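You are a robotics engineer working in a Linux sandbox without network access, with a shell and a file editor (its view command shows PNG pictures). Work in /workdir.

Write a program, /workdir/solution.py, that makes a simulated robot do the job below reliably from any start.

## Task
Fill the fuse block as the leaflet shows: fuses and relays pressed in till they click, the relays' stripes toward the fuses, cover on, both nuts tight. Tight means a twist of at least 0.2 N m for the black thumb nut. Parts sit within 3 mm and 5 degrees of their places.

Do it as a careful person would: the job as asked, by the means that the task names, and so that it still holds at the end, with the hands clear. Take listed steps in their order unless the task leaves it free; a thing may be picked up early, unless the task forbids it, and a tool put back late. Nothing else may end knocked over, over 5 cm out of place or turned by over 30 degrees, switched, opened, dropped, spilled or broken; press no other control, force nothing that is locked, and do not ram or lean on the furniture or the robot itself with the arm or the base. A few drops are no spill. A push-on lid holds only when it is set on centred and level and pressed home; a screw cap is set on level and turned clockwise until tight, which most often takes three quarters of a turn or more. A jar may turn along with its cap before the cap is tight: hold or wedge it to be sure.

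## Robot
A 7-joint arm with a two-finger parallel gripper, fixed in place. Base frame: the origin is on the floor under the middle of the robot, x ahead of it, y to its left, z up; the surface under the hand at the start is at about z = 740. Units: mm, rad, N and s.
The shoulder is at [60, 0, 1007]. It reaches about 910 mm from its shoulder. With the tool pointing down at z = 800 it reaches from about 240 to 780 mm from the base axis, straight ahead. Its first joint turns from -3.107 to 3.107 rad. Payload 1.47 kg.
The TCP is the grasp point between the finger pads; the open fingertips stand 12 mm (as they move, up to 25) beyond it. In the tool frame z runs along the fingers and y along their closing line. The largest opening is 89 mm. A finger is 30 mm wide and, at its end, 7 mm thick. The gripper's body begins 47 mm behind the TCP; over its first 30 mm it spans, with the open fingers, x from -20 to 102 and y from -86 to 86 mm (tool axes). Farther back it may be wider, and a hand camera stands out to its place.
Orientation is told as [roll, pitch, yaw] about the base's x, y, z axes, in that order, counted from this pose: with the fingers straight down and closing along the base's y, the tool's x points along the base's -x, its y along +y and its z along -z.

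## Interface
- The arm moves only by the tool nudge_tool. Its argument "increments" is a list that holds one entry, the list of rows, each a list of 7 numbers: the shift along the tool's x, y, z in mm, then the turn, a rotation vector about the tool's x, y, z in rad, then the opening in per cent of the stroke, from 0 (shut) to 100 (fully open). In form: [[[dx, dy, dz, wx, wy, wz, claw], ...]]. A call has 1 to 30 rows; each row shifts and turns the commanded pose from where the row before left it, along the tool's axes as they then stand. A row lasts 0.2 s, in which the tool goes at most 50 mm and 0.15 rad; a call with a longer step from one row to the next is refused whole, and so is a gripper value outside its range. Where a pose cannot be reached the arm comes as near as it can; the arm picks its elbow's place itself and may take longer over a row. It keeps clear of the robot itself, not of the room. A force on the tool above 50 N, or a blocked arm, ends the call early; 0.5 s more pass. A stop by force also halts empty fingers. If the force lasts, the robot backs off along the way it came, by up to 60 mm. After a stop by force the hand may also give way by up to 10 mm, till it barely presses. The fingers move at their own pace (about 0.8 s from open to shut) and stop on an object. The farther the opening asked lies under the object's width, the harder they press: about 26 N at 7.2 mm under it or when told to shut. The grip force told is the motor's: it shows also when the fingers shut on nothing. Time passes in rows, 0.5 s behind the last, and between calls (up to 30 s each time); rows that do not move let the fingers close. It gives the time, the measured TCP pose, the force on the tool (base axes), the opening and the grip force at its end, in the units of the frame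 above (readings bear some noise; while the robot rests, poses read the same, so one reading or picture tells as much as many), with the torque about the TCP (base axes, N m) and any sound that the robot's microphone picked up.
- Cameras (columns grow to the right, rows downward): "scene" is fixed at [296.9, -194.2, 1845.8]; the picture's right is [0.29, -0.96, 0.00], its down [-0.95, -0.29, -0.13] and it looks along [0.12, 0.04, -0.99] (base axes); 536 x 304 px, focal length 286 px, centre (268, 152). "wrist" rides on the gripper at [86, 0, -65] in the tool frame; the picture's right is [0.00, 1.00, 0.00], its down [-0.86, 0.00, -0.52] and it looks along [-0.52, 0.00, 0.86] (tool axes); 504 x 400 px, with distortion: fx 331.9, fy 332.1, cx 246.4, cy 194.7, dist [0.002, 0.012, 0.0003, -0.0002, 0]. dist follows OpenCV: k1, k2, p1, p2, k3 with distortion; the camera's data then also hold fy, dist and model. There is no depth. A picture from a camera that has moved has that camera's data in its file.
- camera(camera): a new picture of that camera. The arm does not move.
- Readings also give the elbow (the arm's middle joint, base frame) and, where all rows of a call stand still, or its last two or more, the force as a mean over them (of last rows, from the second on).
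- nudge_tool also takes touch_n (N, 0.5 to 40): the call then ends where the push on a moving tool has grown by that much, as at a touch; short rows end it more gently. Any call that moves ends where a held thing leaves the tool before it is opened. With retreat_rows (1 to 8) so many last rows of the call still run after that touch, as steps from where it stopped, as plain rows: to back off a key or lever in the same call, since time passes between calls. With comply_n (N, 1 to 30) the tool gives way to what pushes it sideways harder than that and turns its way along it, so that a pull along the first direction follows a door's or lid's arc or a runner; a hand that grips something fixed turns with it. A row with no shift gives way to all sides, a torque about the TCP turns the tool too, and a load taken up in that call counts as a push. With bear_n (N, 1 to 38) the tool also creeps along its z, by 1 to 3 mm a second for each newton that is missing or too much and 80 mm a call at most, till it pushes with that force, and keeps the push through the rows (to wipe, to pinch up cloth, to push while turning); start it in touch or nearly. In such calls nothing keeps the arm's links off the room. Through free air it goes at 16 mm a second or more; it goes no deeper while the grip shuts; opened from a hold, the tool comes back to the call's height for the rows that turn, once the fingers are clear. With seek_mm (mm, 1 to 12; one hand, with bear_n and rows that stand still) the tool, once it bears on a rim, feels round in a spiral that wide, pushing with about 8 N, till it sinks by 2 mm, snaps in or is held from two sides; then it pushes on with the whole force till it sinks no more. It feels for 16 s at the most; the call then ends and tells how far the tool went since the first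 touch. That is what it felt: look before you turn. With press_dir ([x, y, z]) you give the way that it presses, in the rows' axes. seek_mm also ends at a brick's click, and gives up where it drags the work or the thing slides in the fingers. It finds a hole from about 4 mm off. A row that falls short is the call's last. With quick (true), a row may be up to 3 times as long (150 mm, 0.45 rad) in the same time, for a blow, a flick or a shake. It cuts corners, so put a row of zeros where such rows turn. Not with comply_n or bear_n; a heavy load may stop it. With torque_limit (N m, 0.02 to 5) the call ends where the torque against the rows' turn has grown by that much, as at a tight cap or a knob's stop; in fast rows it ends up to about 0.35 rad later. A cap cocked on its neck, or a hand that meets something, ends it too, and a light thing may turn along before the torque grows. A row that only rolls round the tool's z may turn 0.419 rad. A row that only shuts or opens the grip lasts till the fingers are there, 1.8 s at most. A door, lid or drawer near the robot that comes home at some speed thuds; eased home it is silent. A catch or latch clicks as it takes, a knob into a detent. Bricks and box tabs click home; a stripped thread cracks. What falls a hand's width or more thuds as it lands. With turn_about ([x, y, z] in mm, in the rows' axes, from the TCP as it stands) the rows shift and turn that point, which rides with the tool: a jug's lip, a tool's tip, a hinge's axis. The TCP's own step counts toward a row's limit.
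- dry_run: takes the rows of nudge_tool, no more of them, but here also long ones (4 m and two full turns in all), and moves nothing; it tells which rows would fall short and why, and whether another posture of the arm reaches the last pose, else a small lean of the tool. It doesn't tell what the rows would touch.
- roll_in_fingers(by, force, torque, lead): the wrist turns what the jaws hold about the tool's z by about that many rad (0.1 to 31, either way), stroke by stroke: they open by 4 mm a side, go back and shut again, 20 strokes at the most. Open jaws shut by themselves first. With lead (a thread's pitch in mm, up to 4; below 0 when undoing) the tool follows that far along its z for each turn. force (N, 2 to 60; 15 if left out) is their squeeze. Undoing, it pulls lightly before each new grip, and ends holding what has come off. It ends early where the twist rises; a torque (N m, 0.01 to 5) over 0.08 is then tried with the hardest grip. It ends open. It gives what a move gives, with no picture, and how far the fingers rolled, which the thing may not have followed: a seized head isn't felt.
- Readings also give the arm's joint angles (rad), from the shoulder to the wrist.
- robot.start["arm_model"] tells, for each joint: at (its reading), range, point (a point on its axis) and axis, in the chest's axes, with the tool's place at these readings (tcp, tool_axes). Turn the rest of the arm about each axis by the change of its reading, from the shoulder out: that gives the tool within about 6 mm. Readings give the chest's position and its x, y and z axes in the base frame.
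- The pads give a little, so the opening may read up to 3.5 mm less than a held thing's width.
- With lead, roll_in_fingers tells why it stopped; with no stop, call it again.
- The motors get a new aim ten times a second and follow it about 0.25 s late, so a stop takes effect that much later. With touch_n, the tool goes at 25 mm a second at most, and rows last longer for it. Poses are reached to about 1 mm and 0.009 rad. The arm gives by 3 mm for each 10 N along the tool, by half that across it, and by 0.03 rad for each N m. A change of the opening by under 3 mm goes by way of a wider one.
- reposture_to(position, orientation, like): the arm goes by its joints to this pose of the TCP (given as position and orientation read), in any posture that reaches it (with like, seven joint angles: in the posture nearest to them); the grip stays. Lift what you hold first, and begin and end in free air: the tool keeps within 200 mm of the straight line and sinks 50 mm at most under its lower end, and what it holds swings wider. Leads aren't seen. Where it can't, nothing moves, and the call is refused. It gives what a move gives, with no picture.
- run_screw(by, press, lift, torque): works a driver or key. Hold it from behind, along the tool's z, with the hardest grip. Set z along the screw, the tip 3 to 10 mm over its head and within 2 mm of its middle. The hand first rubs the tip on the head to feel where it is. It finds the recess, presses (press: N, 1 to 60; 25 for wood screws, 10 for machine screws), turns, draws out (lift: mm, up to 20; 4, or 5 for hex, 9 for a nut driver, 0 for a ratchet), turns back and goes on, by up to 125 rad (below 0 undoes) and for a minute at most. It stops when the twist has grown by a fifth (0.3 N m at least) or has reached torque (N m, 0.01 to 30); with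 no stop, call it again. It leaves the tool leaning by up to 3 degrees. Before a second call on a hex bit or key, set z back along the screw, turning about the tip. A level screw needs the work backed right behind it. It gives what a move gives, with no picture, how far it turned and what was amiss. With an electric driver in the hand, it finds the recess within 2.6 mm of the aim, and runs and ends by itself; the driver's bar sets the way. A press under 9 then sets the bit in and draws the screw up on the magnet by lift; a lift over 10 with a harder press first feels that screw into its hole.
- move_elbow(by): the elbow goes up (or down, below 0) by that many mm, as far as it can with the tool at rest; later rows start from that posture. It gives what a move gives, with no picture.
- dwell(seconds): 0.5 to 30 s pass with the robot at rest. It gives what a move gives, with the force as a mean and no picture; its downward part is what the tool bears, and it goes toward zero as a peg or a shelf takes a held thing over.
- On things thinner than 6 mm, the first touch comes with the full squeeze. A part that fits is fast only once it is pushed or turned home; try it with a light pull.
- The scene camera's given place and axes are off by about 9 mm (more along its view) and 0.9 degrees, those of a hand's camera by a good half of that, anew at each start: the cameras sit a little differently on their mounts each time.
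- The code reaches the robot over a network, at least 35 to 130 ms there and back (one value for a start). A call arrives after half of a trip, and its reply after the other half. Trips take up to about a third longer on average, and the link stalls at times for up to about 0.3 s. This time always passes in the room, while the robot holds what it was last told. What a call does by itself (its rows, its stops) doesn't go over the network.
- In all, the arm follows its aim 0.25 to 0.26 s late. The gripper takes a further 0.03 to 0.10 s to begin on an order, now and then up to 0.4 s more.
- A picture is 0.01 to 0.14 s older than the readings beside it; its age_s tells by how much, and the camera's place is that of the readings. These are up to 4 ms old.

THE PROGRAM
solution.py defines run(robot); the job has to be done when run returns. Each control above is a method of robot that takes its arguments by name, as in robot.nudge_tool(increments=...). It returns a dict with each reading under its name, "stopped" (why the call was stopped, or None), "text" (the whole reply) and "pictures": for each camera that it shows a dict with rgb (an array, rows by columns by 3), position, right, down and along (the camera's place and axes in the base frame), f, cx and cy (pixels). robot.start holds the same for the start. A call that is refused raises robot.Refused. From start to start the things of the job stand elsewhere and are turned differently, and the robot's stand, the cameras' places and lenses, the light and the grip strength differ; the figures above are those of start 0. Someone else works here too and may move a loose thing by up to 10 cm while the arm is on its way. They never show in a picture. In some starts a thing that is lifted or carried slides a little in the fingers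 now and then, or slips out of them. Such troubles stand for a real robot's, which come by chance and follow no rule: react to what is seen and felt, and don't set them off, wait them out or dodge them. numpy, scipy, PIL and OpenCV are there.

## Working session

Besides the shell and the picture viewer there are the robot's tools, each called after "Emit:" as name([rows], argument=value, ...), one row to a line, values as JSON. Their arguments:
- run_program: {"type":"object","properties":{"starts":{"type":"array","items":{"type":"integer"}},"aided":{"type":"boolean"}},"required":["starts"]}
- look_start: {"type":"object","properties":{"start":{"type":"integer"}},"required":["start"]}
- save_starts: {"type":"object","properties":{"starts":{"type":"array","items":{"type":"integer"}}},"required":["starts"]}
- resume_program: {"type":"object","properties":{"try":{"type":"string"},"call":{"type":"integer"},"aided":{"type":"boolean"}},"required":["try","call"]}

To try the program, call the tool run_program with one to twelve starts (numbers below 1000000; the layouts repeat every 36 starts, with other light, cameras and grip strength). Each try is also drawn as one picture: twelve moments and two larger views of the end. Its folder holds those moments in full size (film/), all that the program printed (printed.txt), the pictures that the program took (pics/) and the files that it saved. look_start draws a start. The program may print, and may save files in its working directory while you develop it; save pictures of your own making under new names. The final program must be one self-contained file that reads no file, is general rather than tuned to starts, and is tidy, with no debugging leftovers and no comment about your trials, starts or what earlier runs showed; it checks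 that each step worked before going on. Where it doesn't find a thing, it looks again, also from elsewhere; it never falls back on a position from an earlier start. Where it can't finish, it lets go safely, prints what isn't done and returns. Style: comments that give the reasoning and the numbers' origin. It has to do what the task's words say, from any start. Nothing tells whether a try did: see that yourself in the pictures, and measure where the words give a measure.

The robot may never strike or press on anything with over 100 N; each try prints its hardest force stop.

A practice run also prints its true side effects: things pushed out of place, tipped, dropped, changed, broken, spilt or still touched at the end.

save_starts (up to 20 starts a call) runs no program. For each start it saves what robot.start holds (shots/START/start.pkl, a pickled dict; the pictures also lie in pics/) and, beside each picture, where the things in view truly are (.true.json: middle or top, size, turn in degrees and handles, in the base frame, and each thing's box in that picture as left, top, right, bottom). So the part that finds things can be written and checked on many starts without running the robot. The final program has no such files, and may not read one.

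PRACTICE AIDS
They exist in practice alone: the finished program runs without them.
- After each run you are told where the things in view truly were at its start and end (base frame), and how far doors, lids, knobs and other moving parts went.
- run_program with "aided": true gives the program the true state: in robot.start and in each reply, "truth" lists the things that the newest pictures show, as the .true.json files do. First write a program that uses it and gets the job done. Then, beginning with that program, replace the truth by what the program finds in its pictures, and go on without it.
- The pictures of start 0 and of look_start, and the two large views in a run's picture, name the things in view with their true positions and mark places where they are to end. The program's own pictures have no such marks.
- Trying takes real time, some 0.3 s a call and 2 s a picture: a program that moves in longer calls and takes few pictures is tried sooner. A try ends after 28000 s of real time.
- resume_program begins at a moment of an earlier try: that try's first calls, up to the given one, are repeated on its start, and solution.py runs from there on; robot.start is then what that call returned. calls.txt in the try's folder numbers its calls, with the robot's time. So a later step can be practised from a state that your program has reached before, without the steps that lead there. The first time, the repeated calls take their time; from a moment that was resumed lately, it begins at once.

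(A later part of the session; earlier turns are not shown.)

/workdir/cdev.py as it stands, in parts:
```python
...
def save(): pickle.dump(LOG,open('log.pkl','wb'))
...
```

Emit:
run_program(starts=[229,230,231,232,233,234,235,236,237,238,239,240])

```text
start 229: the program ran to its end; ended at 1859 s after 1185 calls; force stops 0; side effects: none; picture: runs/041_start229/film.png
truly, at the start (base frame, mm): clear cover middle [661.0, 362.0, 763.0], turned 109.0 degrees; black relay middle [423.0, -357.0, 760.0], turned -155.0 degrees; blue relay middle [336.0, -164.0, 760.0], turned -41.0 degrees; black relay middle [481.0, -406.0, 754.0], turned 148.0 degrees; white relay middle [396.0, 86.0, 760.0], turned -22.0 degrees; green blade fuse middle [295.0, -5.0, 744.0], turned 7.0 degrees; yellow blade fuse middle [395.0, -182.0, 744.0], turned 109.0 degrees; red blade fuse middle [438.0, -244.0, 744.0], turned -87.0 degrees; orange blade fuse middle [426.0, -100.0, 744.0], turned 157.0 degrees; blue blade fuse middle [732.0, -73.0, 744.0], turned -94.0 degrees; yellow blade fuse middle [500.0, -51.0, 750.0], turned 0.0 degrees; orange blade fuse middle [733.0, -357.0, 744.0], turned 108.0 degrees; green blade fuse middle [720.0, 39.0, 744.0], turned 144.0 degrees; black thumb nut middle [386.0, 183.0, 747.0], turned 62.0 degrees; black thumb nut middle [349.0, 296.0, 747.0], turned 58.0 degrees
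truly, at the end (base frame, mm): clear cover middle [571.0, 30.0, 805.0], turned 90.0 degrees; black relay middle [597.0, 93.0, 782.0], turned -90.0 degrees; blue relay middle [597.0, 51.0, 782.0], turned -90.0 degrees; black relay middle [597.0, 9.0, 782.0], turned -90.0 degrees; white relay middle [597.0, -33.0, 782.0], turned -90.0 degrees; green blade fuse middle [543.0, -40.0, 778.0], turned 90.0 degrees; yellow blade fuse middle [543.0, 0.0, 779.0], turned 90.0 degrees; red blade fuse middle [544.0, 60.0, 778.0], turned 90.0 degrees; orange blade fuse middle [544.0, 40.0, 778.0], turned 90.0 degrees; blue blade fuse middle [544.0, 20.0, 778.0], turned 90.0 degrees; yellow blade fuse middle [543.0, 80.0, 779.0], turned 90.0 degrees; orange blade fuse middle [544.0, -20.0, 778.0], turned 90.0 degrees; green blade fuse middle [543.0, 100.0, 778.0], turned 90.0 degrees; black thumb nut middle [570.0, 126.0, 817.0], turned -2.0 degrees; black thumb nut middle [570.0, -66.0, 817.0], turned -29.0 degrees
All parts clicked, the cover is on and both nuts are tight.

start 230: the program ran to its end; ended at 2124 s after 1335 calls; force stops 0; side effects: none; picture: runs/041_start230/film.png
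truly, at the start (base frame, mm): clear cover middle [535.0, 55.0, 763.0], turned 125.0 degrees; black relay middle [450.0, -440.0, 760.0], turned 15.0 degrees; blue relay middle [371.0, -276.0, 760.0], turned 143.0 degrees; black relay middle [337.0, -486.0, 760.0], turned -86.0 degrees; white relay middle [689.0, -183.0, 754.0], turned 167.0 degrees; green blade fuse middle [409.0, -570.0, 744.0], turned -104.0 degrees; yellow blade fuse middle [441.0, -351.0, 744.0], turned -23.0 degrees; red blade fuse middle [506.0, -415.0, 749.0], turned 80.0 degrees; orange blade fuse middle [605.0, -670.0, 744.0], turned 173.0 degrees; blue blade fuse middle [693.0, -476.0, 744.0], turned -95.0 degrees; yellow blade fuse middle [670.0, -320.0, 744.0], turned -65.0 degrees; orange blade fuse middle [491.0, -271.0, 747.0], turned 25.0 degrees; green blade fuse middle [349.0, -413.0, 744.0], turned 157.0 degrees; black thumb nut middle [335.0, -185.0, 747.0], turned 6.0 degrees; black thumb nut middle [380.0, -187.0, 747.0], turned -88.0 degrees
truly, at the end (base frame, mm): clear cover middle [569.0, -271.0, 805.0], turned 90.0 degrees; black relay middle [597.0, -207.0, 782.0], turned -90.0 degrees; blue relay middle [597.0, -249.0, 782.0], turned -90.0 degrees; black relay middle [597.0, -291.0, 782.0], turned -90.0 degrees; white relay middle [597.0, -333.0, 782.0], turned -90.0 degrees; green blade fuse middle [543.0, -340.0, 778.0], turned -90.0 degrees; yellow blade fuse middle [544.0, -300.0, 778.0], turned -90.0 degrees; red blade fuse middle [543.0, -240.0, 778.0], turned -90.0 degrees; orange blade fuse middle [543.0, -320.0, 778.0], turned -90.0 degrees; blue blade fuse middle [543.0, -280.0, 778.0], turned -90.0 degrees; yellow blade fuse middle [543.0, -220.0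, 778.0], turned -90.0 degrees; orange blade fuse middle [544.0, -260.0, 778.0], turned -90.0 degrees; green blade fuse middle [543.0, -200.0, 779.0], turned -90.0 degrees; black thumb nut middle [570.0, -366.0, 817.0], turned -32.0 degrees; black thumb nut middle [570.0, -174.0, 817.0], turned -90.0 degrees
All parts clicked, the cover is on and both nuts are tight.

start 231: the program ran to its end; ended at 1961 s after 1192 calls; force stops 0; side effects: none; picture: runs/041_start231/film.png
truly, at the start (base frame, mm): clear cover middle [596.0, 513.0, 763.0], turned 72.0 degrees; black relay middle [627.0, -21.0, 758.0], turned -36.0 degrees; blue relay middle [569.0, -288.0, 760.0], turned -64.0 degrees; black relay middle [369.0, -176.0, 760.0], turned 33.0 degrees; white relay middle [443.0, 62.0, 760.0], turned 9.0 degrees; green blade fuse middle [434.0, -15.0, 744.0], turned -14.0 degrees; yellow blade fuse middle [380.0, 146.0, 744.0], turned 177.0 degrees; red blade fuse middle [413.0, -326.0, 744.0], turned -10.0 degrees; orange blade fuse middle [691.0, -20.0, 744.0], turned -78.0 degrees; blue blade fuse middle [752.0, -86.0, 744.0], turned 78.0 degrees; yellow blade fuse middle [437.0, -205.0, 744.0], turned 65.0 degrees; orange blade fuse middle [468.0, -64.0, 744.0], turned -34.0 degrees; green blade fuse middle [497.0, 91.0, 750.0], turned 0.0 degrees; black thumb nut middle [490.0, 351.0, 747.0], turned -67.0 degrees; black thumb nut middle [670.0, 78.0, 747.0], turned 128.0 degrees
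truly, at the end (base frame, mm): clear cover middle [571.0, 131.0, 805.0], turned 90.0 degrees; black relay middle [597.0, 193.0, 782.0], turned -90.0 degrees; blue relay middle [597.0, 151.0, 782.0], turned -90.0 degrees; black relay middle [597.0, 109.0, 782.0], turned -90.0 degrees; white relay middle [597.0, 67.0, 782.0], turned -90.0 degrees; green blade fuse middle [543.0, 60.0, 779.0], turned 90.0 degrees; yellow blade fuse middle [544.0, 180.0, 778.0], turned -90.0 degrees; red blade fuse middle [543.0, 160.0, 778.0], turned -90.0 degrees; orange blade fuse middle [544.0, 140.0, 778.0], turned 90.0 degrees; blue blade fuse middle [544.0, 120.0, 778.0], turned 90.0 degrees; yellow blade fuse middle [544.0, 100.0, 778.0], turned 90.0 degrees; orange blade fuse middle [543.0, 80.0, 778.0], turned 90.0 degrees; green blade fuse middle [544.0, 200.0, 779.0], turned 90.0 degrees; black thumb nut middle [570.0, 34.0, 817.0], turned -139.0 degrees; black thumb nut middle [570.0, 226.0, 817.0], turned 170.0 degrees
relay K4: the white relay is no longer where it was
All parts clicked, the cover is on and both nuts are tight.

start 232: the program ran to its end; ended at 2183 s after 1358 calls; force stops 0; side effects: none; picture: runs/041_start232/film.png
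truly, at the start (base frame, mm): clear cover middle [469.0, 224.0, 763.0], turned 54.0 degrees; black relay middle [638.0, -266.0, 760.0], turned -29.0 degrees; blue relay middle [763.0, -464.0, 760.0], turned -46.0 degrees; black relay middle [668.0, -128.0, 760.0], turned 166.0 degrees; white relay middle [456.0, -64.0, 760.0], turned 172.0 degrees; green blade fuse middle [418.0, 22.0, 744.0], turned -3.0 degrees; yellow blade fuse middle [618.0, 53.0, 744.0], turned 68.0 degrees; red blade fuse middle [465.0, -177.0, 744.0], turned -66.0 degrees; orange blade fuse middle [406.0, -290.0, 744.0], turned 22.0 degrees; blue blade fuse middle [532.0, -260.0, 751.0], turned 90.0 degrees; yellow blade fuse middle [675.0, -331.0, 744.0], turned 1.0 degrees; orange blade fuse middle [683.0, -395.0, 744.0], turned 171.0 degrees; green blade fuse middle [418.0, -497.0, 744.0], turned 83.0 degrees; black thumb nut middle [645.0, 82.0, 747.0], turned 138.0 degrees; black thumb nut middle [688.0, 18.0, 747.0], turned -75.0 degrees
truly, at the end (base frame, mm): clear cover middle [571.0, -119.0, 805.0], turned -90.0 degrees; black relay middle [597.0, -141.0, 782.0], turned -90.0 degrees; blue relay middle [597.0, -99.0, 782.0], turned -90.0 degrees; black relay middle [597.0, -57.0, 781.0], turned -90.0 degrees; white relay middle [597.0, -183.0, 782.0], turned -90.0 degrees; green blade fuse middle [543.0, -50.0, 778.0], turned 90.0 degrees; yellow blade fuse middle [543.0, -70.0, 778.0], turned 90.0 degrees; red blade fuse middle [543.0, -90.0, 779.0], turned 90.0 degrees; orange blade fuse middle [543.0, -110.0, 778.0], turned 90.0 degrees; blue blade fuse middle [543.0, -130.0, 778.0], turned 90.0 degrees; yellow blade fuse middle [543.0, -150.0, 778.0], turned 90.0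 degrees; orange blade fuse middle [544.0, -170.0, 778.0], turned 90.0 degrees; green blade fuse middle [544.0, -190.0, 778.0], turned 90.0 degrees; black thumb nut middle [570.0, -216.0, 817.0], turned 64.0 degrees; black thumb nut middle [570.0, -24.0, 817.0], turned -134.0 degrees
fuse F2: the fingers missed the yellow fuse
All parts clicked, the cover is on and both nuts are tight.

start 233: the program ran to its end; ended at 1993 s after 1253 calls; force stops 0; side effects: none; picture: runs/041_start233/film.png
truly, at the start (base frame, mm): clear cover middle [721.0, 479.0, 763.0], turned -144.0 degrees; black relay middle [441.0, 113.0, 760.0], turned -119.0 degrees; blue relay middle [617.0, -326.0, 760.0], turned -88.0 degrees; black relay middle [363.0, 20.0, 760.0], turned 51.0 degrees; white relay middle [469.0, -222.0, 760.0], turned 74.0 degrees; green blade fuse middle [670.0, -144.0, 744.0], turned -28.0 degrees; yellow blade fuse middle [694.0, 110.0, 744.0], turned 111.0 degrees; red blade fuse middle [498.0, 29.0, 749.0], turned 0.0 degrees; orange blade fuse middle [706.0, -25.0, 744.0], turned -3.0 degrees; blue blade fuse middle [720.0, -242.0, 744.0], turned 52.0 degrees; yellow blade fuse middle [436.0, 182.0, 744.0], turned 11.0 degrees; orange blade fuse middle [427.0, -145.0, 744.0], turned -162.0 degrees; green blade fuse middle [635.0, -25.0, 744.0], turned 30.0 degrees; black thumb nut middle [555.0, 403.0, 747.0], turned 171.0 degrees; black thumb nut middle [406.0, 400.0, 747.0], turned 30.0 degrees
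truly, at the end (base frame, mm): clear cover middle [569.0, 130.0, 805.0], turned -90.0 degrees; black relay middle [597.0, 193.0, 782.0], turned -90.0 degrees; blue relay middle [597.0, 151.0, 782.0], turned -90.0 degrees; black relay middle [597.0, 109.0, 783.0], turned -90.0 degrees; white relay middle [597.0, 67.0, 782.0], turned -90.0 degrees; green blade fuse middle [544.0, 60.0, 778.0], turned 90.0 degrees; yellow blade fuse middle [544.0, 180.0, 778.0], turned 90.0 degrees; red blade fuse middle [543.0, 160.0, 778.0], turned 90.0 degrees; orange blade fuse middle [543.0, 140.0, 778.0], turned 90.0 degrees; blue blade fuse middle [544.0, 120.0, 778.0], turned 90.0 degrees; yellow blade fuse middle [543.0, 100.0, 778.0], turned 90.0 degrees; orange blade fuse middle [543.0, 80.0, 779.0], turned -90.0 degrees; green blade fuse middle [544.0, 200.0, 778.0], turned 90.0 degrees; black thumb nut middle [570.0, 226.0, 817.0], turned 151.0 degrees; black thumb nut middle [570.0, 34.0, 817.0], turned -38.0 degrees
All parts clicked, the cover is on and both nuts are tight.

start 234: the program ran to its end; ended at 2081 s after 1294 calls; force stops 0; side effects: none; picture: runs/041_start234/film.png
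truly, at the start (base frame, mm): clear cover middle [548.0, 437.0, 763.0], turned -103.0 degrees; black relay middle [498.0, 126.0, 760.0], turned 45.0 degrees; blue relay middle [671.0, 20.0, 760.0], turned -112.0 degrees; black relay middle [663.0, 122.0, 760.0], turned -4.0 degrees; white relay middle [374.0, 171.0, 760.0], turned 151.0 degrees; green blade fuse middle [743.0, -127.0, 744.0], turned 93.0 degrees; yellow blade fuse middle [676.0, 236.0, 744.0], turned -37.0 degrees; red blade fuse middle [443.0, 201.0, 744.0], turned 50.0 degrees; orange blade fuse middle [454.0, 40.0, 744.0], turned 23.0 degrees; blue blade fuse middle [526.0, -279.0, 744.0], turned -55.0 degrees; yellow blade fuse middle [450.0, -17.0, 744.0], turned 163.0 degrees; orange blade fuse middle [666.0, -122.0, 744.0], turned 142.0 degrees; green blade fuse middle [759.0, -220.0, 744.0], turned -116.0 degrees; black thumb nut middle [429.0, 370.0, 747.0], turned -77.0 degrees; black thumb nut middle [382.0, 98.0, 747.0], turned 148.0 degrees
truly, at the end (base frame, mm): clear cover middle [570.0, 131.0, 805.0], turned -90.0 degrees; black relay middle [597.0, 193.0, 782.0], turned -91.0 degrees; blue relay middle [597.0, 151.0, 783.0], turned -90.0 degrees; black relay middle [597.0, 109.0, 782.0], turned -90.0 degrees; white relay middle [597.0, 67.0, 782.0], turned -90.0 degrees; green blade fuse middle [543.0, 200.0, 778.0], turned 90.0 degrees; yellow blade fuse middle [544.0, 180.0, 778.0], turned 90.0 degrees; red blade fuse middle [544.0, 160.0, 778.0], turned 90.0 degrees; orange blade fuse middle [543.0, 140.0, 778.0], turned 90.0 degrees; blue blade fuse middle [543.0, 120.0, 778.0], turned -90.0 degrees; yellow blade fuse middle [544.0, 100.0, 778.0], turned 90.0 degrees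; orange blade fuse middle [544.0, 80.0, 778.0], turned 90.0 degrees; green blade fuse middle [544.0, 60.0, 778.0], turned 90.0 degrees; black thumb nut middle [570.0, 34.0, 817.0], turned -145.0 degrees; black thumb nut middle [570.0, 226.0, 817.0], turned 143.0 degrees
All parts clicked, the cover is on and both nuts are tight.

start 235: the program ran to its end; ended at 2104 s after 1283 calls; force stops 0; side effects: none; picture: runs/041_start235/film.png
truly, at the start (base frame, mm): clear cover middle [370.0, 422.0, 763.0], turned 86.0 degrees; black relay middle [505.0, -138.0, 754.0], turned -169.0 degrees; blue relay middle [729.0, -84.0, 760.0], turned 30.0 degrees; black relay middle [388.0, 138.0, 760.0], turned -167.0 degrees; white relay middle [752.0, 237.0, 760.0], turned 0.0 degrees; green blade fuse middle [504.0, 30.0, 744.0], turned 172.0 degrees; yellow blade fuse middle [729.0, 125.0, 744.0], turned 96.0 degrees; red blade fuse middle [479.0, 228.0, 744.0], turned 59.0 degrees; orange blade fuse middle [612.0, -153.0, 744.0], turned 46.0 degrees; blue blade fuse middle [406.0, -40.0, 744.0], turned -145.0 degrees; yellow blade fuse middle [747.0, 6.0, 744.0], turned -153.0 degrees; orange blade fuse middle [691.0, -58.0, 744.0], turned 21.0 degrees; green blade fuse middle [498.0, 330.0, 744.0], turned -34.0 degrees; black thumb nut middle [600.0, 483.0, 747.0], turned 131.0 degrees; black thumb nut middle [482.0, 453.0, 747.0], turned -1.0 degrees
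truly, at the end (base frame, mm): clear cover middle [621.0, 281.0, 805.0], turned 90.0 degrees; black relay middle [647.0, 259.0, 782.0], turned -90.0 degrees; blue relay middle [647.0, 301.0, 782.0], turned -90.0 degrees; black relay middle [647.0, 343.0, 782.0], turned -90.0 degrees; white relay middle [647.0, 217.0, 782.0], turned -90.0 degrees; green blade fuse middle [594.0, 210.0, 778.0], turned 90.0 degrees; yellow blade fuse middle [594.0, 330.0, 778.0], turned 90.0 degrees; red blade fuse middle [594.0, 310.0, 778.0], turned 90.0 degrees; orange blade fuse middle [593.0, 230.0, 779.0], turned 90.0 degrees; blue blade fuse middle [594.0, 270.0, 778.0], turned 90.0 degrees; yellow blade fuse middle [594.0, 250.0, 778.0], turned 90.0 degrees; orange blade fuse middle [594.0, 290.0, 778.0], turned 90.0 degrees; green blade fuse middle [594.0, 350.0, 778.0], turned 90.0 degrees; black thumb nut middle [620.0, 376.0, 817.0], turned 100.0 degrees; black thumb nut middle [620.0, 184.0, 817.0], turned -81.0 degrees
All parts clicked, the cover is on and both nuts are tight.

start 236: the program ran to its end; ended at 1974 s after 1223 calls; force stops 0; side effects: none; picture: runs/041_start236/film.png
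truly, at the start (base frame, mm): clear cover middle [499.0, 589.0, 763.0], turned 118.0 degrees; black relay middle [651.0, 124.0, 760.0], turned -66.0 degrees; blue relay middle [359.0, 190.0, 760.0], turned -139.0 degrees; black relay middle [413.0, 138.0, 760.0], turned -169.0 degrees; white relay middle [419.0, 229.0, 760.0], turned 141.0 degrees; green blade fuse middle [664.0, 232.0, 744.0], turned 176.0 degrees; yellow blade fuse middle [395.0, 288.0, 744.0], turned -79.0 degrees; red blade fuse middle [556.0, -175.0, 744.0], turned -71.0 degrees; orange blade fuse middle [382.0, -82.0, 744.0], turned 116.0 degrees; blue blade fuse middle [717.0, -191.0, 744.0], turned -94.0 degrees; yellow blade fuse middle [758.0, -96.0, 744.0], turned 39.0 degrees; orange blade fuse middle [425.0, -155.0, 744.0], turned -126.0 degrees; green blade fuse middle [452.0, 112.0, 744.0], turned 40.0 degrees; black thumb nut middle [666.0, 305.0, 747.0], turned -147.0 degrees; black thumb nut middle [464.0, 348.0, 747.0], turned -38.0 degrees
truly, at the end (base frame, mm): clear cover middle [569.0, 230.0, 805.0], turned -90.0 degrees; black relay middle [597.0, 293.0, 782.0], turned -90.0 degrees; blue relay middle [597.0, 251.0, 782.0], turned -90.0 degrees; black relay middle [597.0, 209.0, 782.0], turned -90.0 degrees; white relay middle [597.0, 167.0, 782.0], turned -90.0 degrees; green blade fuse middle [544.0, 300.0, 778.0], turned 90.0 degrees; yellow blade fuse middle [544.0, 280.0, 779.0], turned 90.0 degrees; red blade fuse middle [544.0, 260.0, 778.0], turned 90.0 degrees; orange blade fuse middle [544.0, 240.0, 778.0], turned -90.0 degrees; blue blade fuse middle [543.0, 220.0, 778.0], turned 90.0 degrees; yellow blade fuse middle [543.0, 200.0, 778.0], turned 90.0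 degrees; orange blade fuse middle [544.0, 180.0, 778.0], turned -90.0 degrees; green blade fuse middle [544.0, 160.0, 778.0], turned -90.0 degrees; black thumb nut middle [570.0, 326.0, 817.0], turned 54.0 degrees; black thumb nut middle [570.0, 134.0, 817.0], turned -78.0 degrees
All parts clicked, the cover is on and both nuts are tight.

start 237: the program ran to its end; ended at 1980 s after 1246 calls; force stops 0; side effects: none; picture: runs/041_start237/film.png
truly, at the start (base frame, mm): clear cover middle [648.0, 378.0, 763.0], turned 96.0 degrees; black relay middle [703.0, -337.0, 760.0], turned 19.0 degrees; blue relay middle [681.0, -125.0, 760.0], turned -72.0 degrees; black relay middle [459.0, -1.0, 760.0], turned 86.0 degrees; white relay middle [379.0, -12.0, 760.0], turned 138.0 degrees; green blade fuse middle [671.0, -195.0, 744.0], turned -39.0 degrees; yellow blade fuse middle [664.0, -20.0, 744.0], turned -149.0 degrees; red blade fuse middle [378.0, -287.0, 744.0], turned -123.0 degrees; orange blade fuse middle [630.0, -117.0, 748.0], turned 90.0 degrees; blue blade fuse middle [350.0, -202.0, 744.0], turned -124.0 degrees; yellow blade fuse middle [654.0, -261.0, 744.0], turned -83.0 degrees; orange blade fuse middle [416.0, -165.0, 744.0], turned -77.0 degrees; green blade fuse middle [398.0, 144.0, 744.0], turned 138.0 degrees; black thumb nut middle [316.0, 40.0, 747.0], turned -52.0 degrees; black thumb nut middle [342.0, 240.0, 747.0], turned 2.0 degrees
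truly, at the end (base frame, mm): clear cover middle [571.0, 30.0, 805.0], turned 90.0 degrees; black relay middle [597.0, 9.0, 782.0], turned -90.0 degrees; blue relay middle [597.0, 51.0, 782.0], turned -90.0 degrees; black relay middle [597.0, 93.0, 782.0], turned -90.0 degrees; white relay middle [597.0, -33.0, 782.0], turned -90.0 degrees; green blade fuse middle [544.0, -40.0, 778.0], turned 90.0 degrees; yellow blade fuse middle [543.0, 80.0, 778.0], turned 90.0 degrees; red blade fuse middle [544.0, 60.0, 778.0], turned 90.0 degrees; orange blade fuse middle [544.0, 40.0, 779.0], turned 90.0 degrees; blue blade fuse middle [544.0, 20.0, 778.0], turned 90.0 degrees; yellow blade fuse middle [544.0, 0.0, 778.0], turned 90.0 degrees; orange blade fuse middle [544.0, -20.0, 778.0], turned 90.0 degrees; green blade fuse middle [543.0, 100.0, 778.0], turned 90.0 degrees; black thumb nut middle [570.0, 126.0, 817.0], turned -82.0 degrees; black thumb nut middle [570.0, -66.0, 817.0], turned -74.0 degrees
All parts clicked, the cover is on and both nuts are tight.

start 238: the program ran to its end; ended at 2004 s after 1248 calls; force stops 0; side effects: none; picture: runs/041_start238/film.png
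truly, at the start (base frame, mm): clear cover middle [529.0, 355.0, 763.0], turned -108.0 degrees; black relay middle [443.0, -44.0, 760.0], turned -132.0 degrees; blue relay middle [431.0, -217.0, 754.0], turned 164.0 degrees; black relay middle [513.0, -432.0, 760.0], turned 168.0 degrees; white relay middle [670.0, -264.0, 760.0], turned -173.0 degrees; green blade fuse middle [502.0, -379.0, 744.0], turned -106.0 degrees; yellow blade fuse middle [808.0, -232.0, 744.0], turned 124.0 degrees; red blade fuse middle [364.0, -195.0, 744.0], turned 67.0 degrees; orange blade fuse middle [501.0, 7.0, 750.0], turned 0.0 degrees; blue blade fuse middle [396.0, -258.0, 744.0], turned -84.0 degrees; yellow blade fuse middle [392.0, -106.0, 744.0], turned -95.0 degrees; orange blade fuse middle [430.0, 31.0, 744.0], turned 10.0 degrees; green blade fuse middle [626.0, -110.0, 751.0], turned 90.0 degrees; black thumb nut middle [374.0, -37.0, 747.0], turned -31.0 degrees; black thumb nut middle [676.0, 47.0, 747.0], turned -90.0 degrees
truly, at the end (base frame, mm): clear cover middle [571.0, 30.0, 805.0], turned -90.0 degrees; black relay middle [597.0, 93.0, 782.0], turned -90.0 degrees; blue relay middle [597.0, 51.0, 782.0], turned -90.0 degrees; black relay middle [597.0, 9.0, 782.0], turned -90.0 degrees; white relay middle [597.0, -33.0, 782.0], turned -90.0 degrees; green blade fuse middle [544.0, -40.0, 778.0], turned 90.0 degrees; yellow blade fuse middle [544.0, 0.0, 778.0], turned 90.0 degrees; red blade fuse middle [544.0, 60.0, 778.0], turned 90.0 degrees; orange blade fuse middle [544.0, 40.0, 778.0], turned 90.0 degrees; blue blade fuse middle [544.0, 20.0, 778.0], turned 90.0 degrees; yellow blade fuse middle [543.0, 80.0, 778.0], turned 90.0 degrees;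 orange blade fuse middle [544.0, -20.0, 778.0], turned 90.0 degrees; green blade fuse middle [543.0, 100.0, 778.0], turned 90.0 degrees; black thumb nut middle [570.0, -66.0, 817.0], turned -59.0 degrees; black thumb nut middle [570.0, 126.0, 817.0], turned 85.0 degrees
All parts clicked, the cover is on and both nuts are tight.

start 239: the program ran to its end; ended at 2042 s after 1240 calls; force stops 0; side effects: none; picture: runs/041_start239/film.png
truly, at the start (base frame, mm): clear cover middle [625.0, 400.0, 763.0], turned -63.0 degrees; black relay middle [672.0, -77.0, 760.0], turned -157.0 degrees; blue relay middle [683.0, -152.0, 760.0], turned 17.0 degrees; black relay middle [740.0, -278.0, 760.0], turned 63.0 degrees; white relay middle [648.0, -411.0, 760.0], turned -88.0 degrees; green blade fuse middle [653.0, -240.0, 744.0], turned 22.0 degrees; yellow blade fuse middle [405.0, 113.0, 744.0], turned 178.0 degrees; red blade fuse middle [367.0, -321.0, 744.0], turned -3.0 degrees; orange blade fuse middle [445.0, -91.0, 744.0], turned 8.0 degrees; blue blade fuse middle [442.0, -241.0, 744.0], turned -84.0 degrees; yellow blade fuse middle [681.0, 35.0, 744.0], turned 43.0 degrees; orange blade fuse middle [379.0, -1.0, 744.0], turned 178.0 degrees; green blade fuse middle [293.0, -322.0, 744.0], turned 48.0 degrees; black thumb nut middle [432.0, 280.0, 747.0], turned 17.0 degrees; black thumb nut middle [682.0, 141.0, 747.0], turned 123.0 degrees
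truly, at the end (base frame, mm): clear cover middle [569.0, 29.0, 805.0], turned -90.0 degrees; black relay middle [597.0, 93.0, 782.0], turned -90.0 degrees; blue relay middle [597.0, 51.0, 782.0], turned -90.0 degrees; black relay middle [597.0, 9.0, 782.0], turned -90.0 degrees; white relay middle [597.0, -33.0, 782.0], turned -90.0 degrees; green blade fuse middle [543.0, 100.0, 778.0], turned 90.0 degrees; yellow blade fuse middle [543.0, 0.0, 778.0], turned 90.0 degrees; red blade fuse middle [544.0, 60.0, 778.0], turned 90.0 degrees; orange blade fuse middle [543.0, 40.0, 778.0], turned 90.0 degrees; blue blade fuse middle [544.0, 20.0, 778.0], turned 90.0 degrees; yellow blade fuse middle [543.0, 80.0, 779.0], turned 90.0 degrees; orange blade fuse middle [544.0, -20.0, 778.0], turned 90.0 degrees; green blade fuse middle [543.0, -40.0, 779.0], turned 90.0 degrees; black thumb nut middle [570.0, -66.0, 817.0], turned -40.0 degrees; black thumb nut middle [570.0, 126.0, 817.0], turned 50.0 degrees
All parts clicked, the cover is on and both nuts are tight.

start 240: the program ran to its end; ended at 1992 s after 1296 calls; force stops 0; side effects: none; picture: runs/041_start240/film.png
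truly, at the start (base frame, mm): clear cover middle [550.0, 480.0, 763.0], turned 15.0 degrees; black relay middle [682.0, -262.0, 760.0], turned 176.0 degrees; blue relay middle [433.0, -100.0, 754.0], turned 10.0 degrees; black relay middle [673.0, -88.0, 754.0], turned -89.0 degrees; white relay middle [447.0, 12.0, 760.0], turned 84.0 degrees; green blade fuse middle [438.0, 93.0, 744.0], turned -92.0 degrees; yellow blade fuse middle [513.0, 356.0, 744.0], turned -77.0 degrees; red blade fuse middle [711.0, -141.0, 744.0], turned 115.0 degrees; orange blade fuse middle [711.0, -79.0, 744.0], turned -165.0 degrees; blue blade fuse middle [623.0, -312.0, 744.0], turned -40.0 degrees; yellow blade fuse middle [376.0, 43.0, 744.0], turned 13.0 degrees; orange blade fuse middle [626.0, -25.0, 744.0], turned -141.0 degrees; green blade fuse middle [345.0, -263.0, 744.0], turned -65.0 degrees; black thumb nut middle [687.0, 203.0, 747.0], turned -58.0 degrees; black thumb nut middle [423.0, 142.0, 747.0], turned 76.0 degrees
truly, at the end (base frame, mm): clear cover middle [570.0, 130.0, 805.0], turned 90.0 degrees; black relay middle [597.0, 109.0, 782.0], turned -90.0 degrees; blue relay middle [597.0, 151.0, 782.0], turned -90.0 degrees; black relay middle [597.0, 193.0, 782.0], turned -90.0 degrees; white relay middle [597.0, 67.0, 782.0], turned -90.0 degrees; green blade fuse middle [543.0, 200.0, 778.0], turned -90.0 degrees; yellow blade fuse middle [544.0, 100.0, 778.0], turned 90.0 degrees; red blade fuse middle [544.0, 160.0, 778.0], turned 90.0 degrees; orange blade fuse middle [544.0, 80.0, 778.0], turned 90.0 degrees; blue blade fuse middle [544.0, 120.0, 778.0], turned 90.0 degrees; yellow blade fuse middle [543.0, 180.0, 778.0], turned 90.0 degrees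; orange blade fuse middle [543.0, 140.0, 778.0], turned 90.0 degrees; green blade fuse middle [544.0, 60.0, 778.0], turned -90.0 degrees; black thumb nut middle [570.0, 226.0, 817.0], turned 163.0 degrees; black thumb nut middle [570.0, 34.0, 817.0], turned 28.0 degrees
All parts clicked, the cover is on and both nuts are tight.
```

```bash
cd /workdir
for d in runs/039_* runs/04[01]_*; do cmp -s solution.py $d/solution.py || echo "differs $d"; done; python -c "import solution" && echo imports
grep -c "open(\|np.load\|imread\|pickle\|truth" solution.py
cat runs/039_*/printed.txt runs/04[01]_*/printed.txt | sed 's/^[^:]*: //; s/the \(black\|blue\|white\|green\|yellow\|orange\|red\|grey\) \(relay\|fuse\|nut\|cover\)/X/' | sort | uniq -c | sort -rn
python - <<'E'
import glob,re
from PIL import Image, ImageDraw
tiles=[]
for d in sorted(glob.glob('runs/04[01]_*')):
    f=max(glob.glob(d+'/pics/*_wrist.png'),key=lambda s:int(re.findall(r'(\d+)_wrist',s)[0]))
    im=Image.open(f).convert('RGB'); w,h=im.size
    im=im.crop((10,0,w-60,300)).resize((434,300),Image.LANCZOS)
    ImageDraw.Draw(im).text((4,4),d[-3:],fill='yellow'); tiles.append(im)
M=Image.new('RGB',(434*4,300*6))
for i,t in enumerate(tiles): M.paste(t,(i%4*434,i//4*300))
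M.save('tmp/ends041.png')
E
```

```text
imports
0
     36 All parts clicked, the cover is on and both nuts are tight.
      8 the fingers missed X
      5 X is no longer where it was
      4 it slipped out of the fingers
      1 the fingers do not get down far enough
      1 something is in the hand's way
      1 X slipped in the fingers
```

View /workdir/tmp/ends041.png

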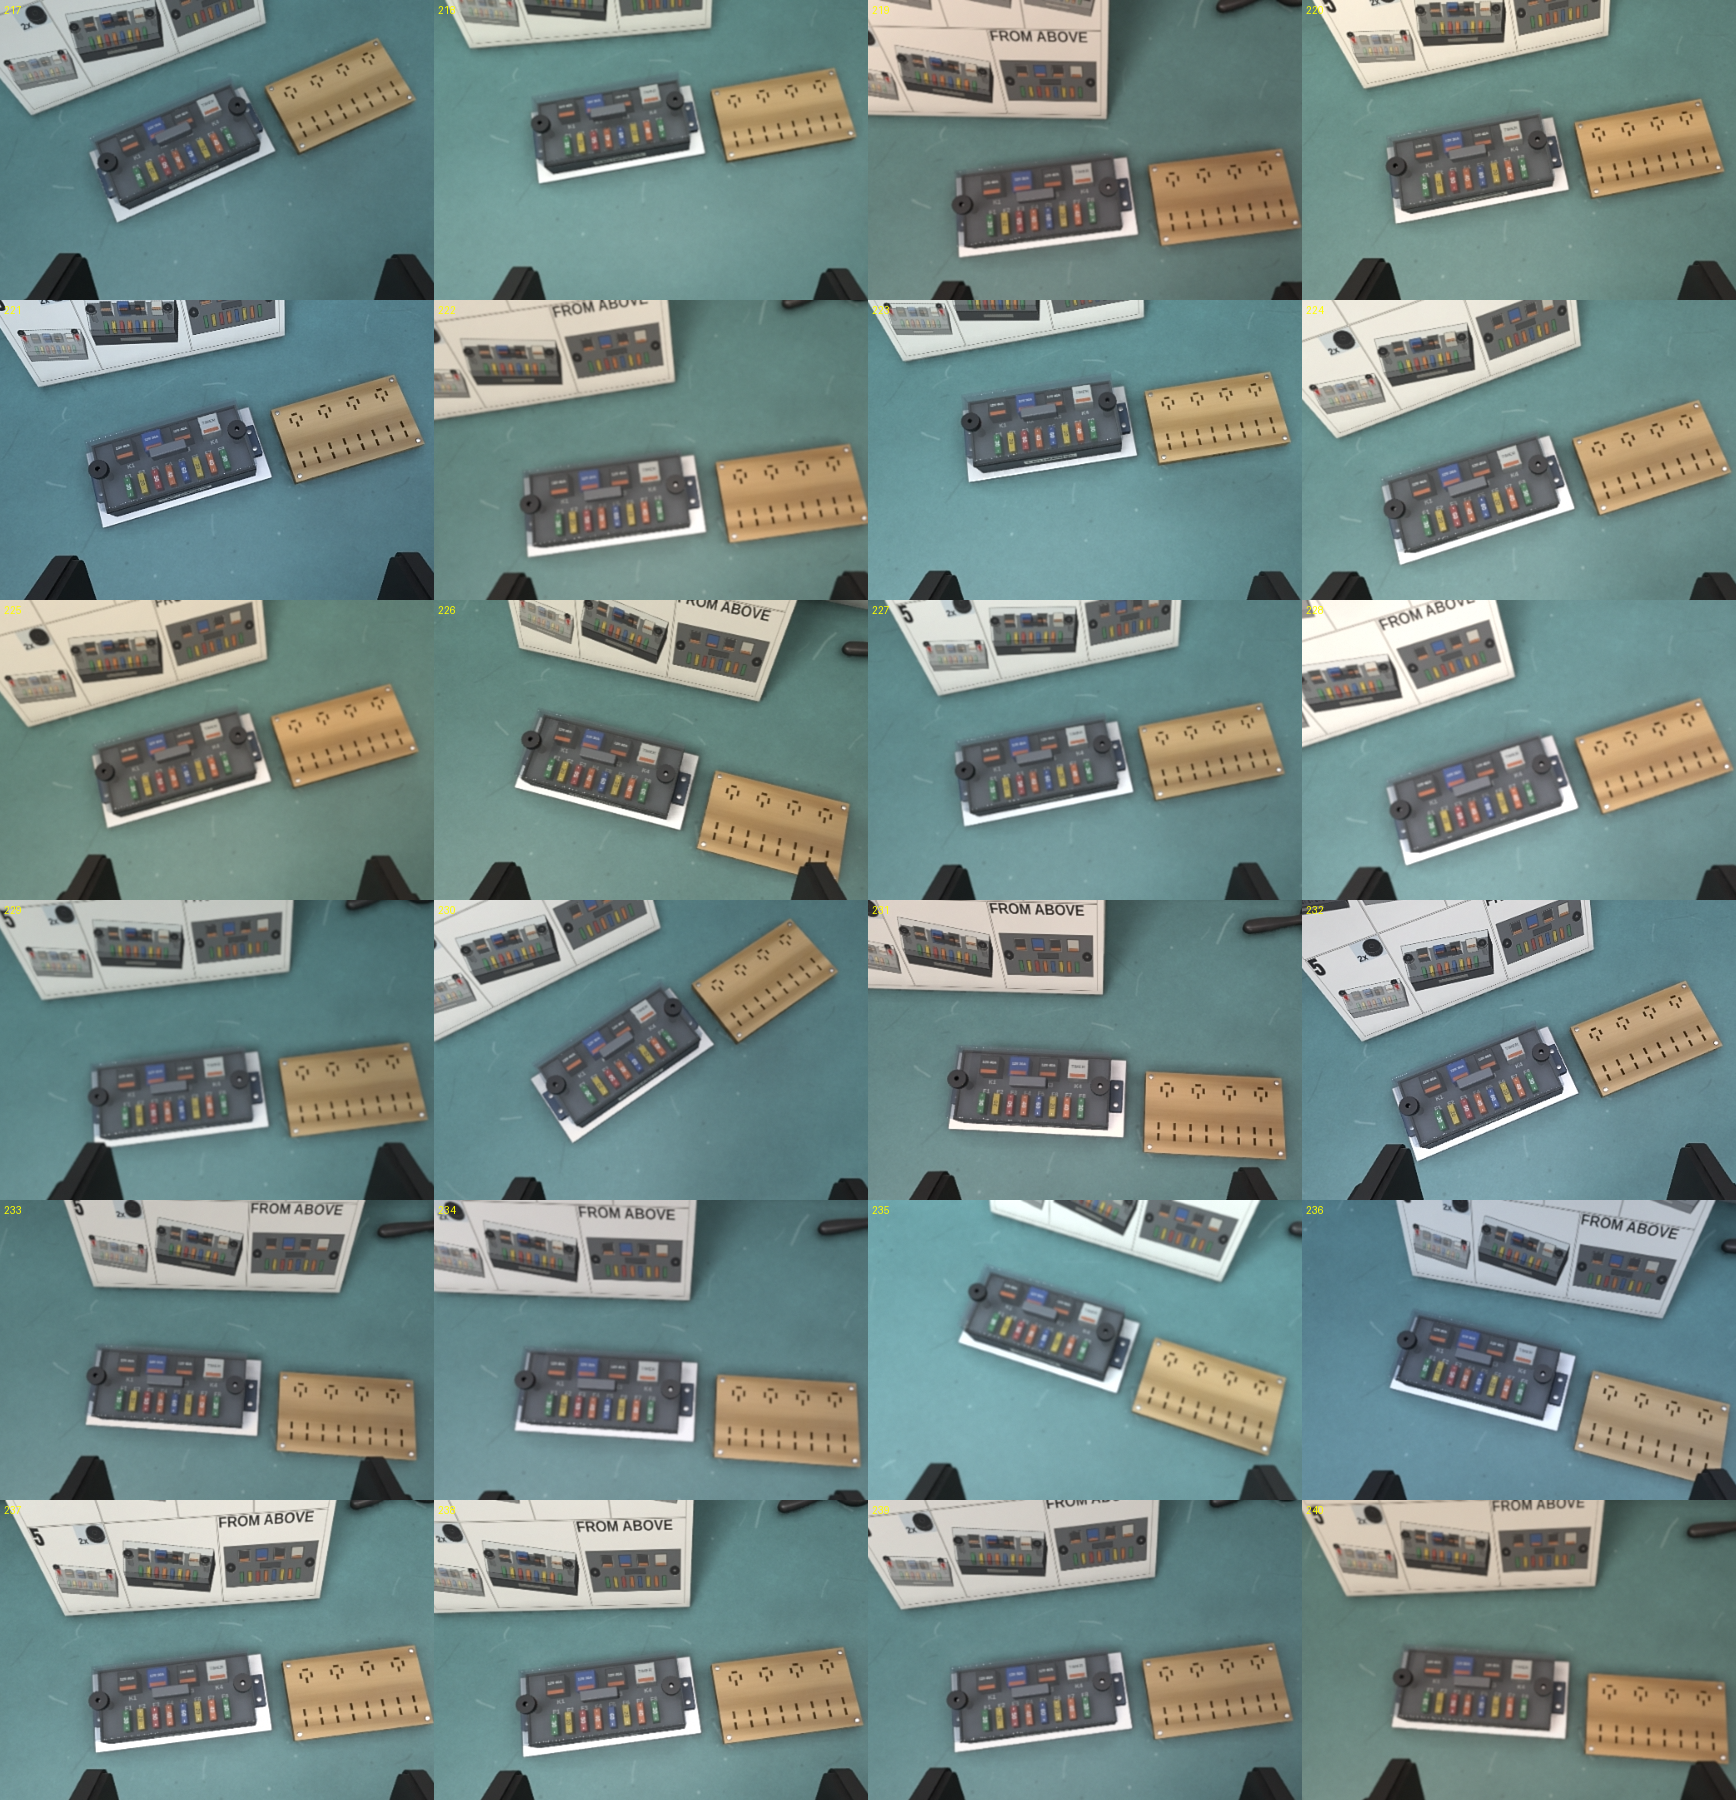

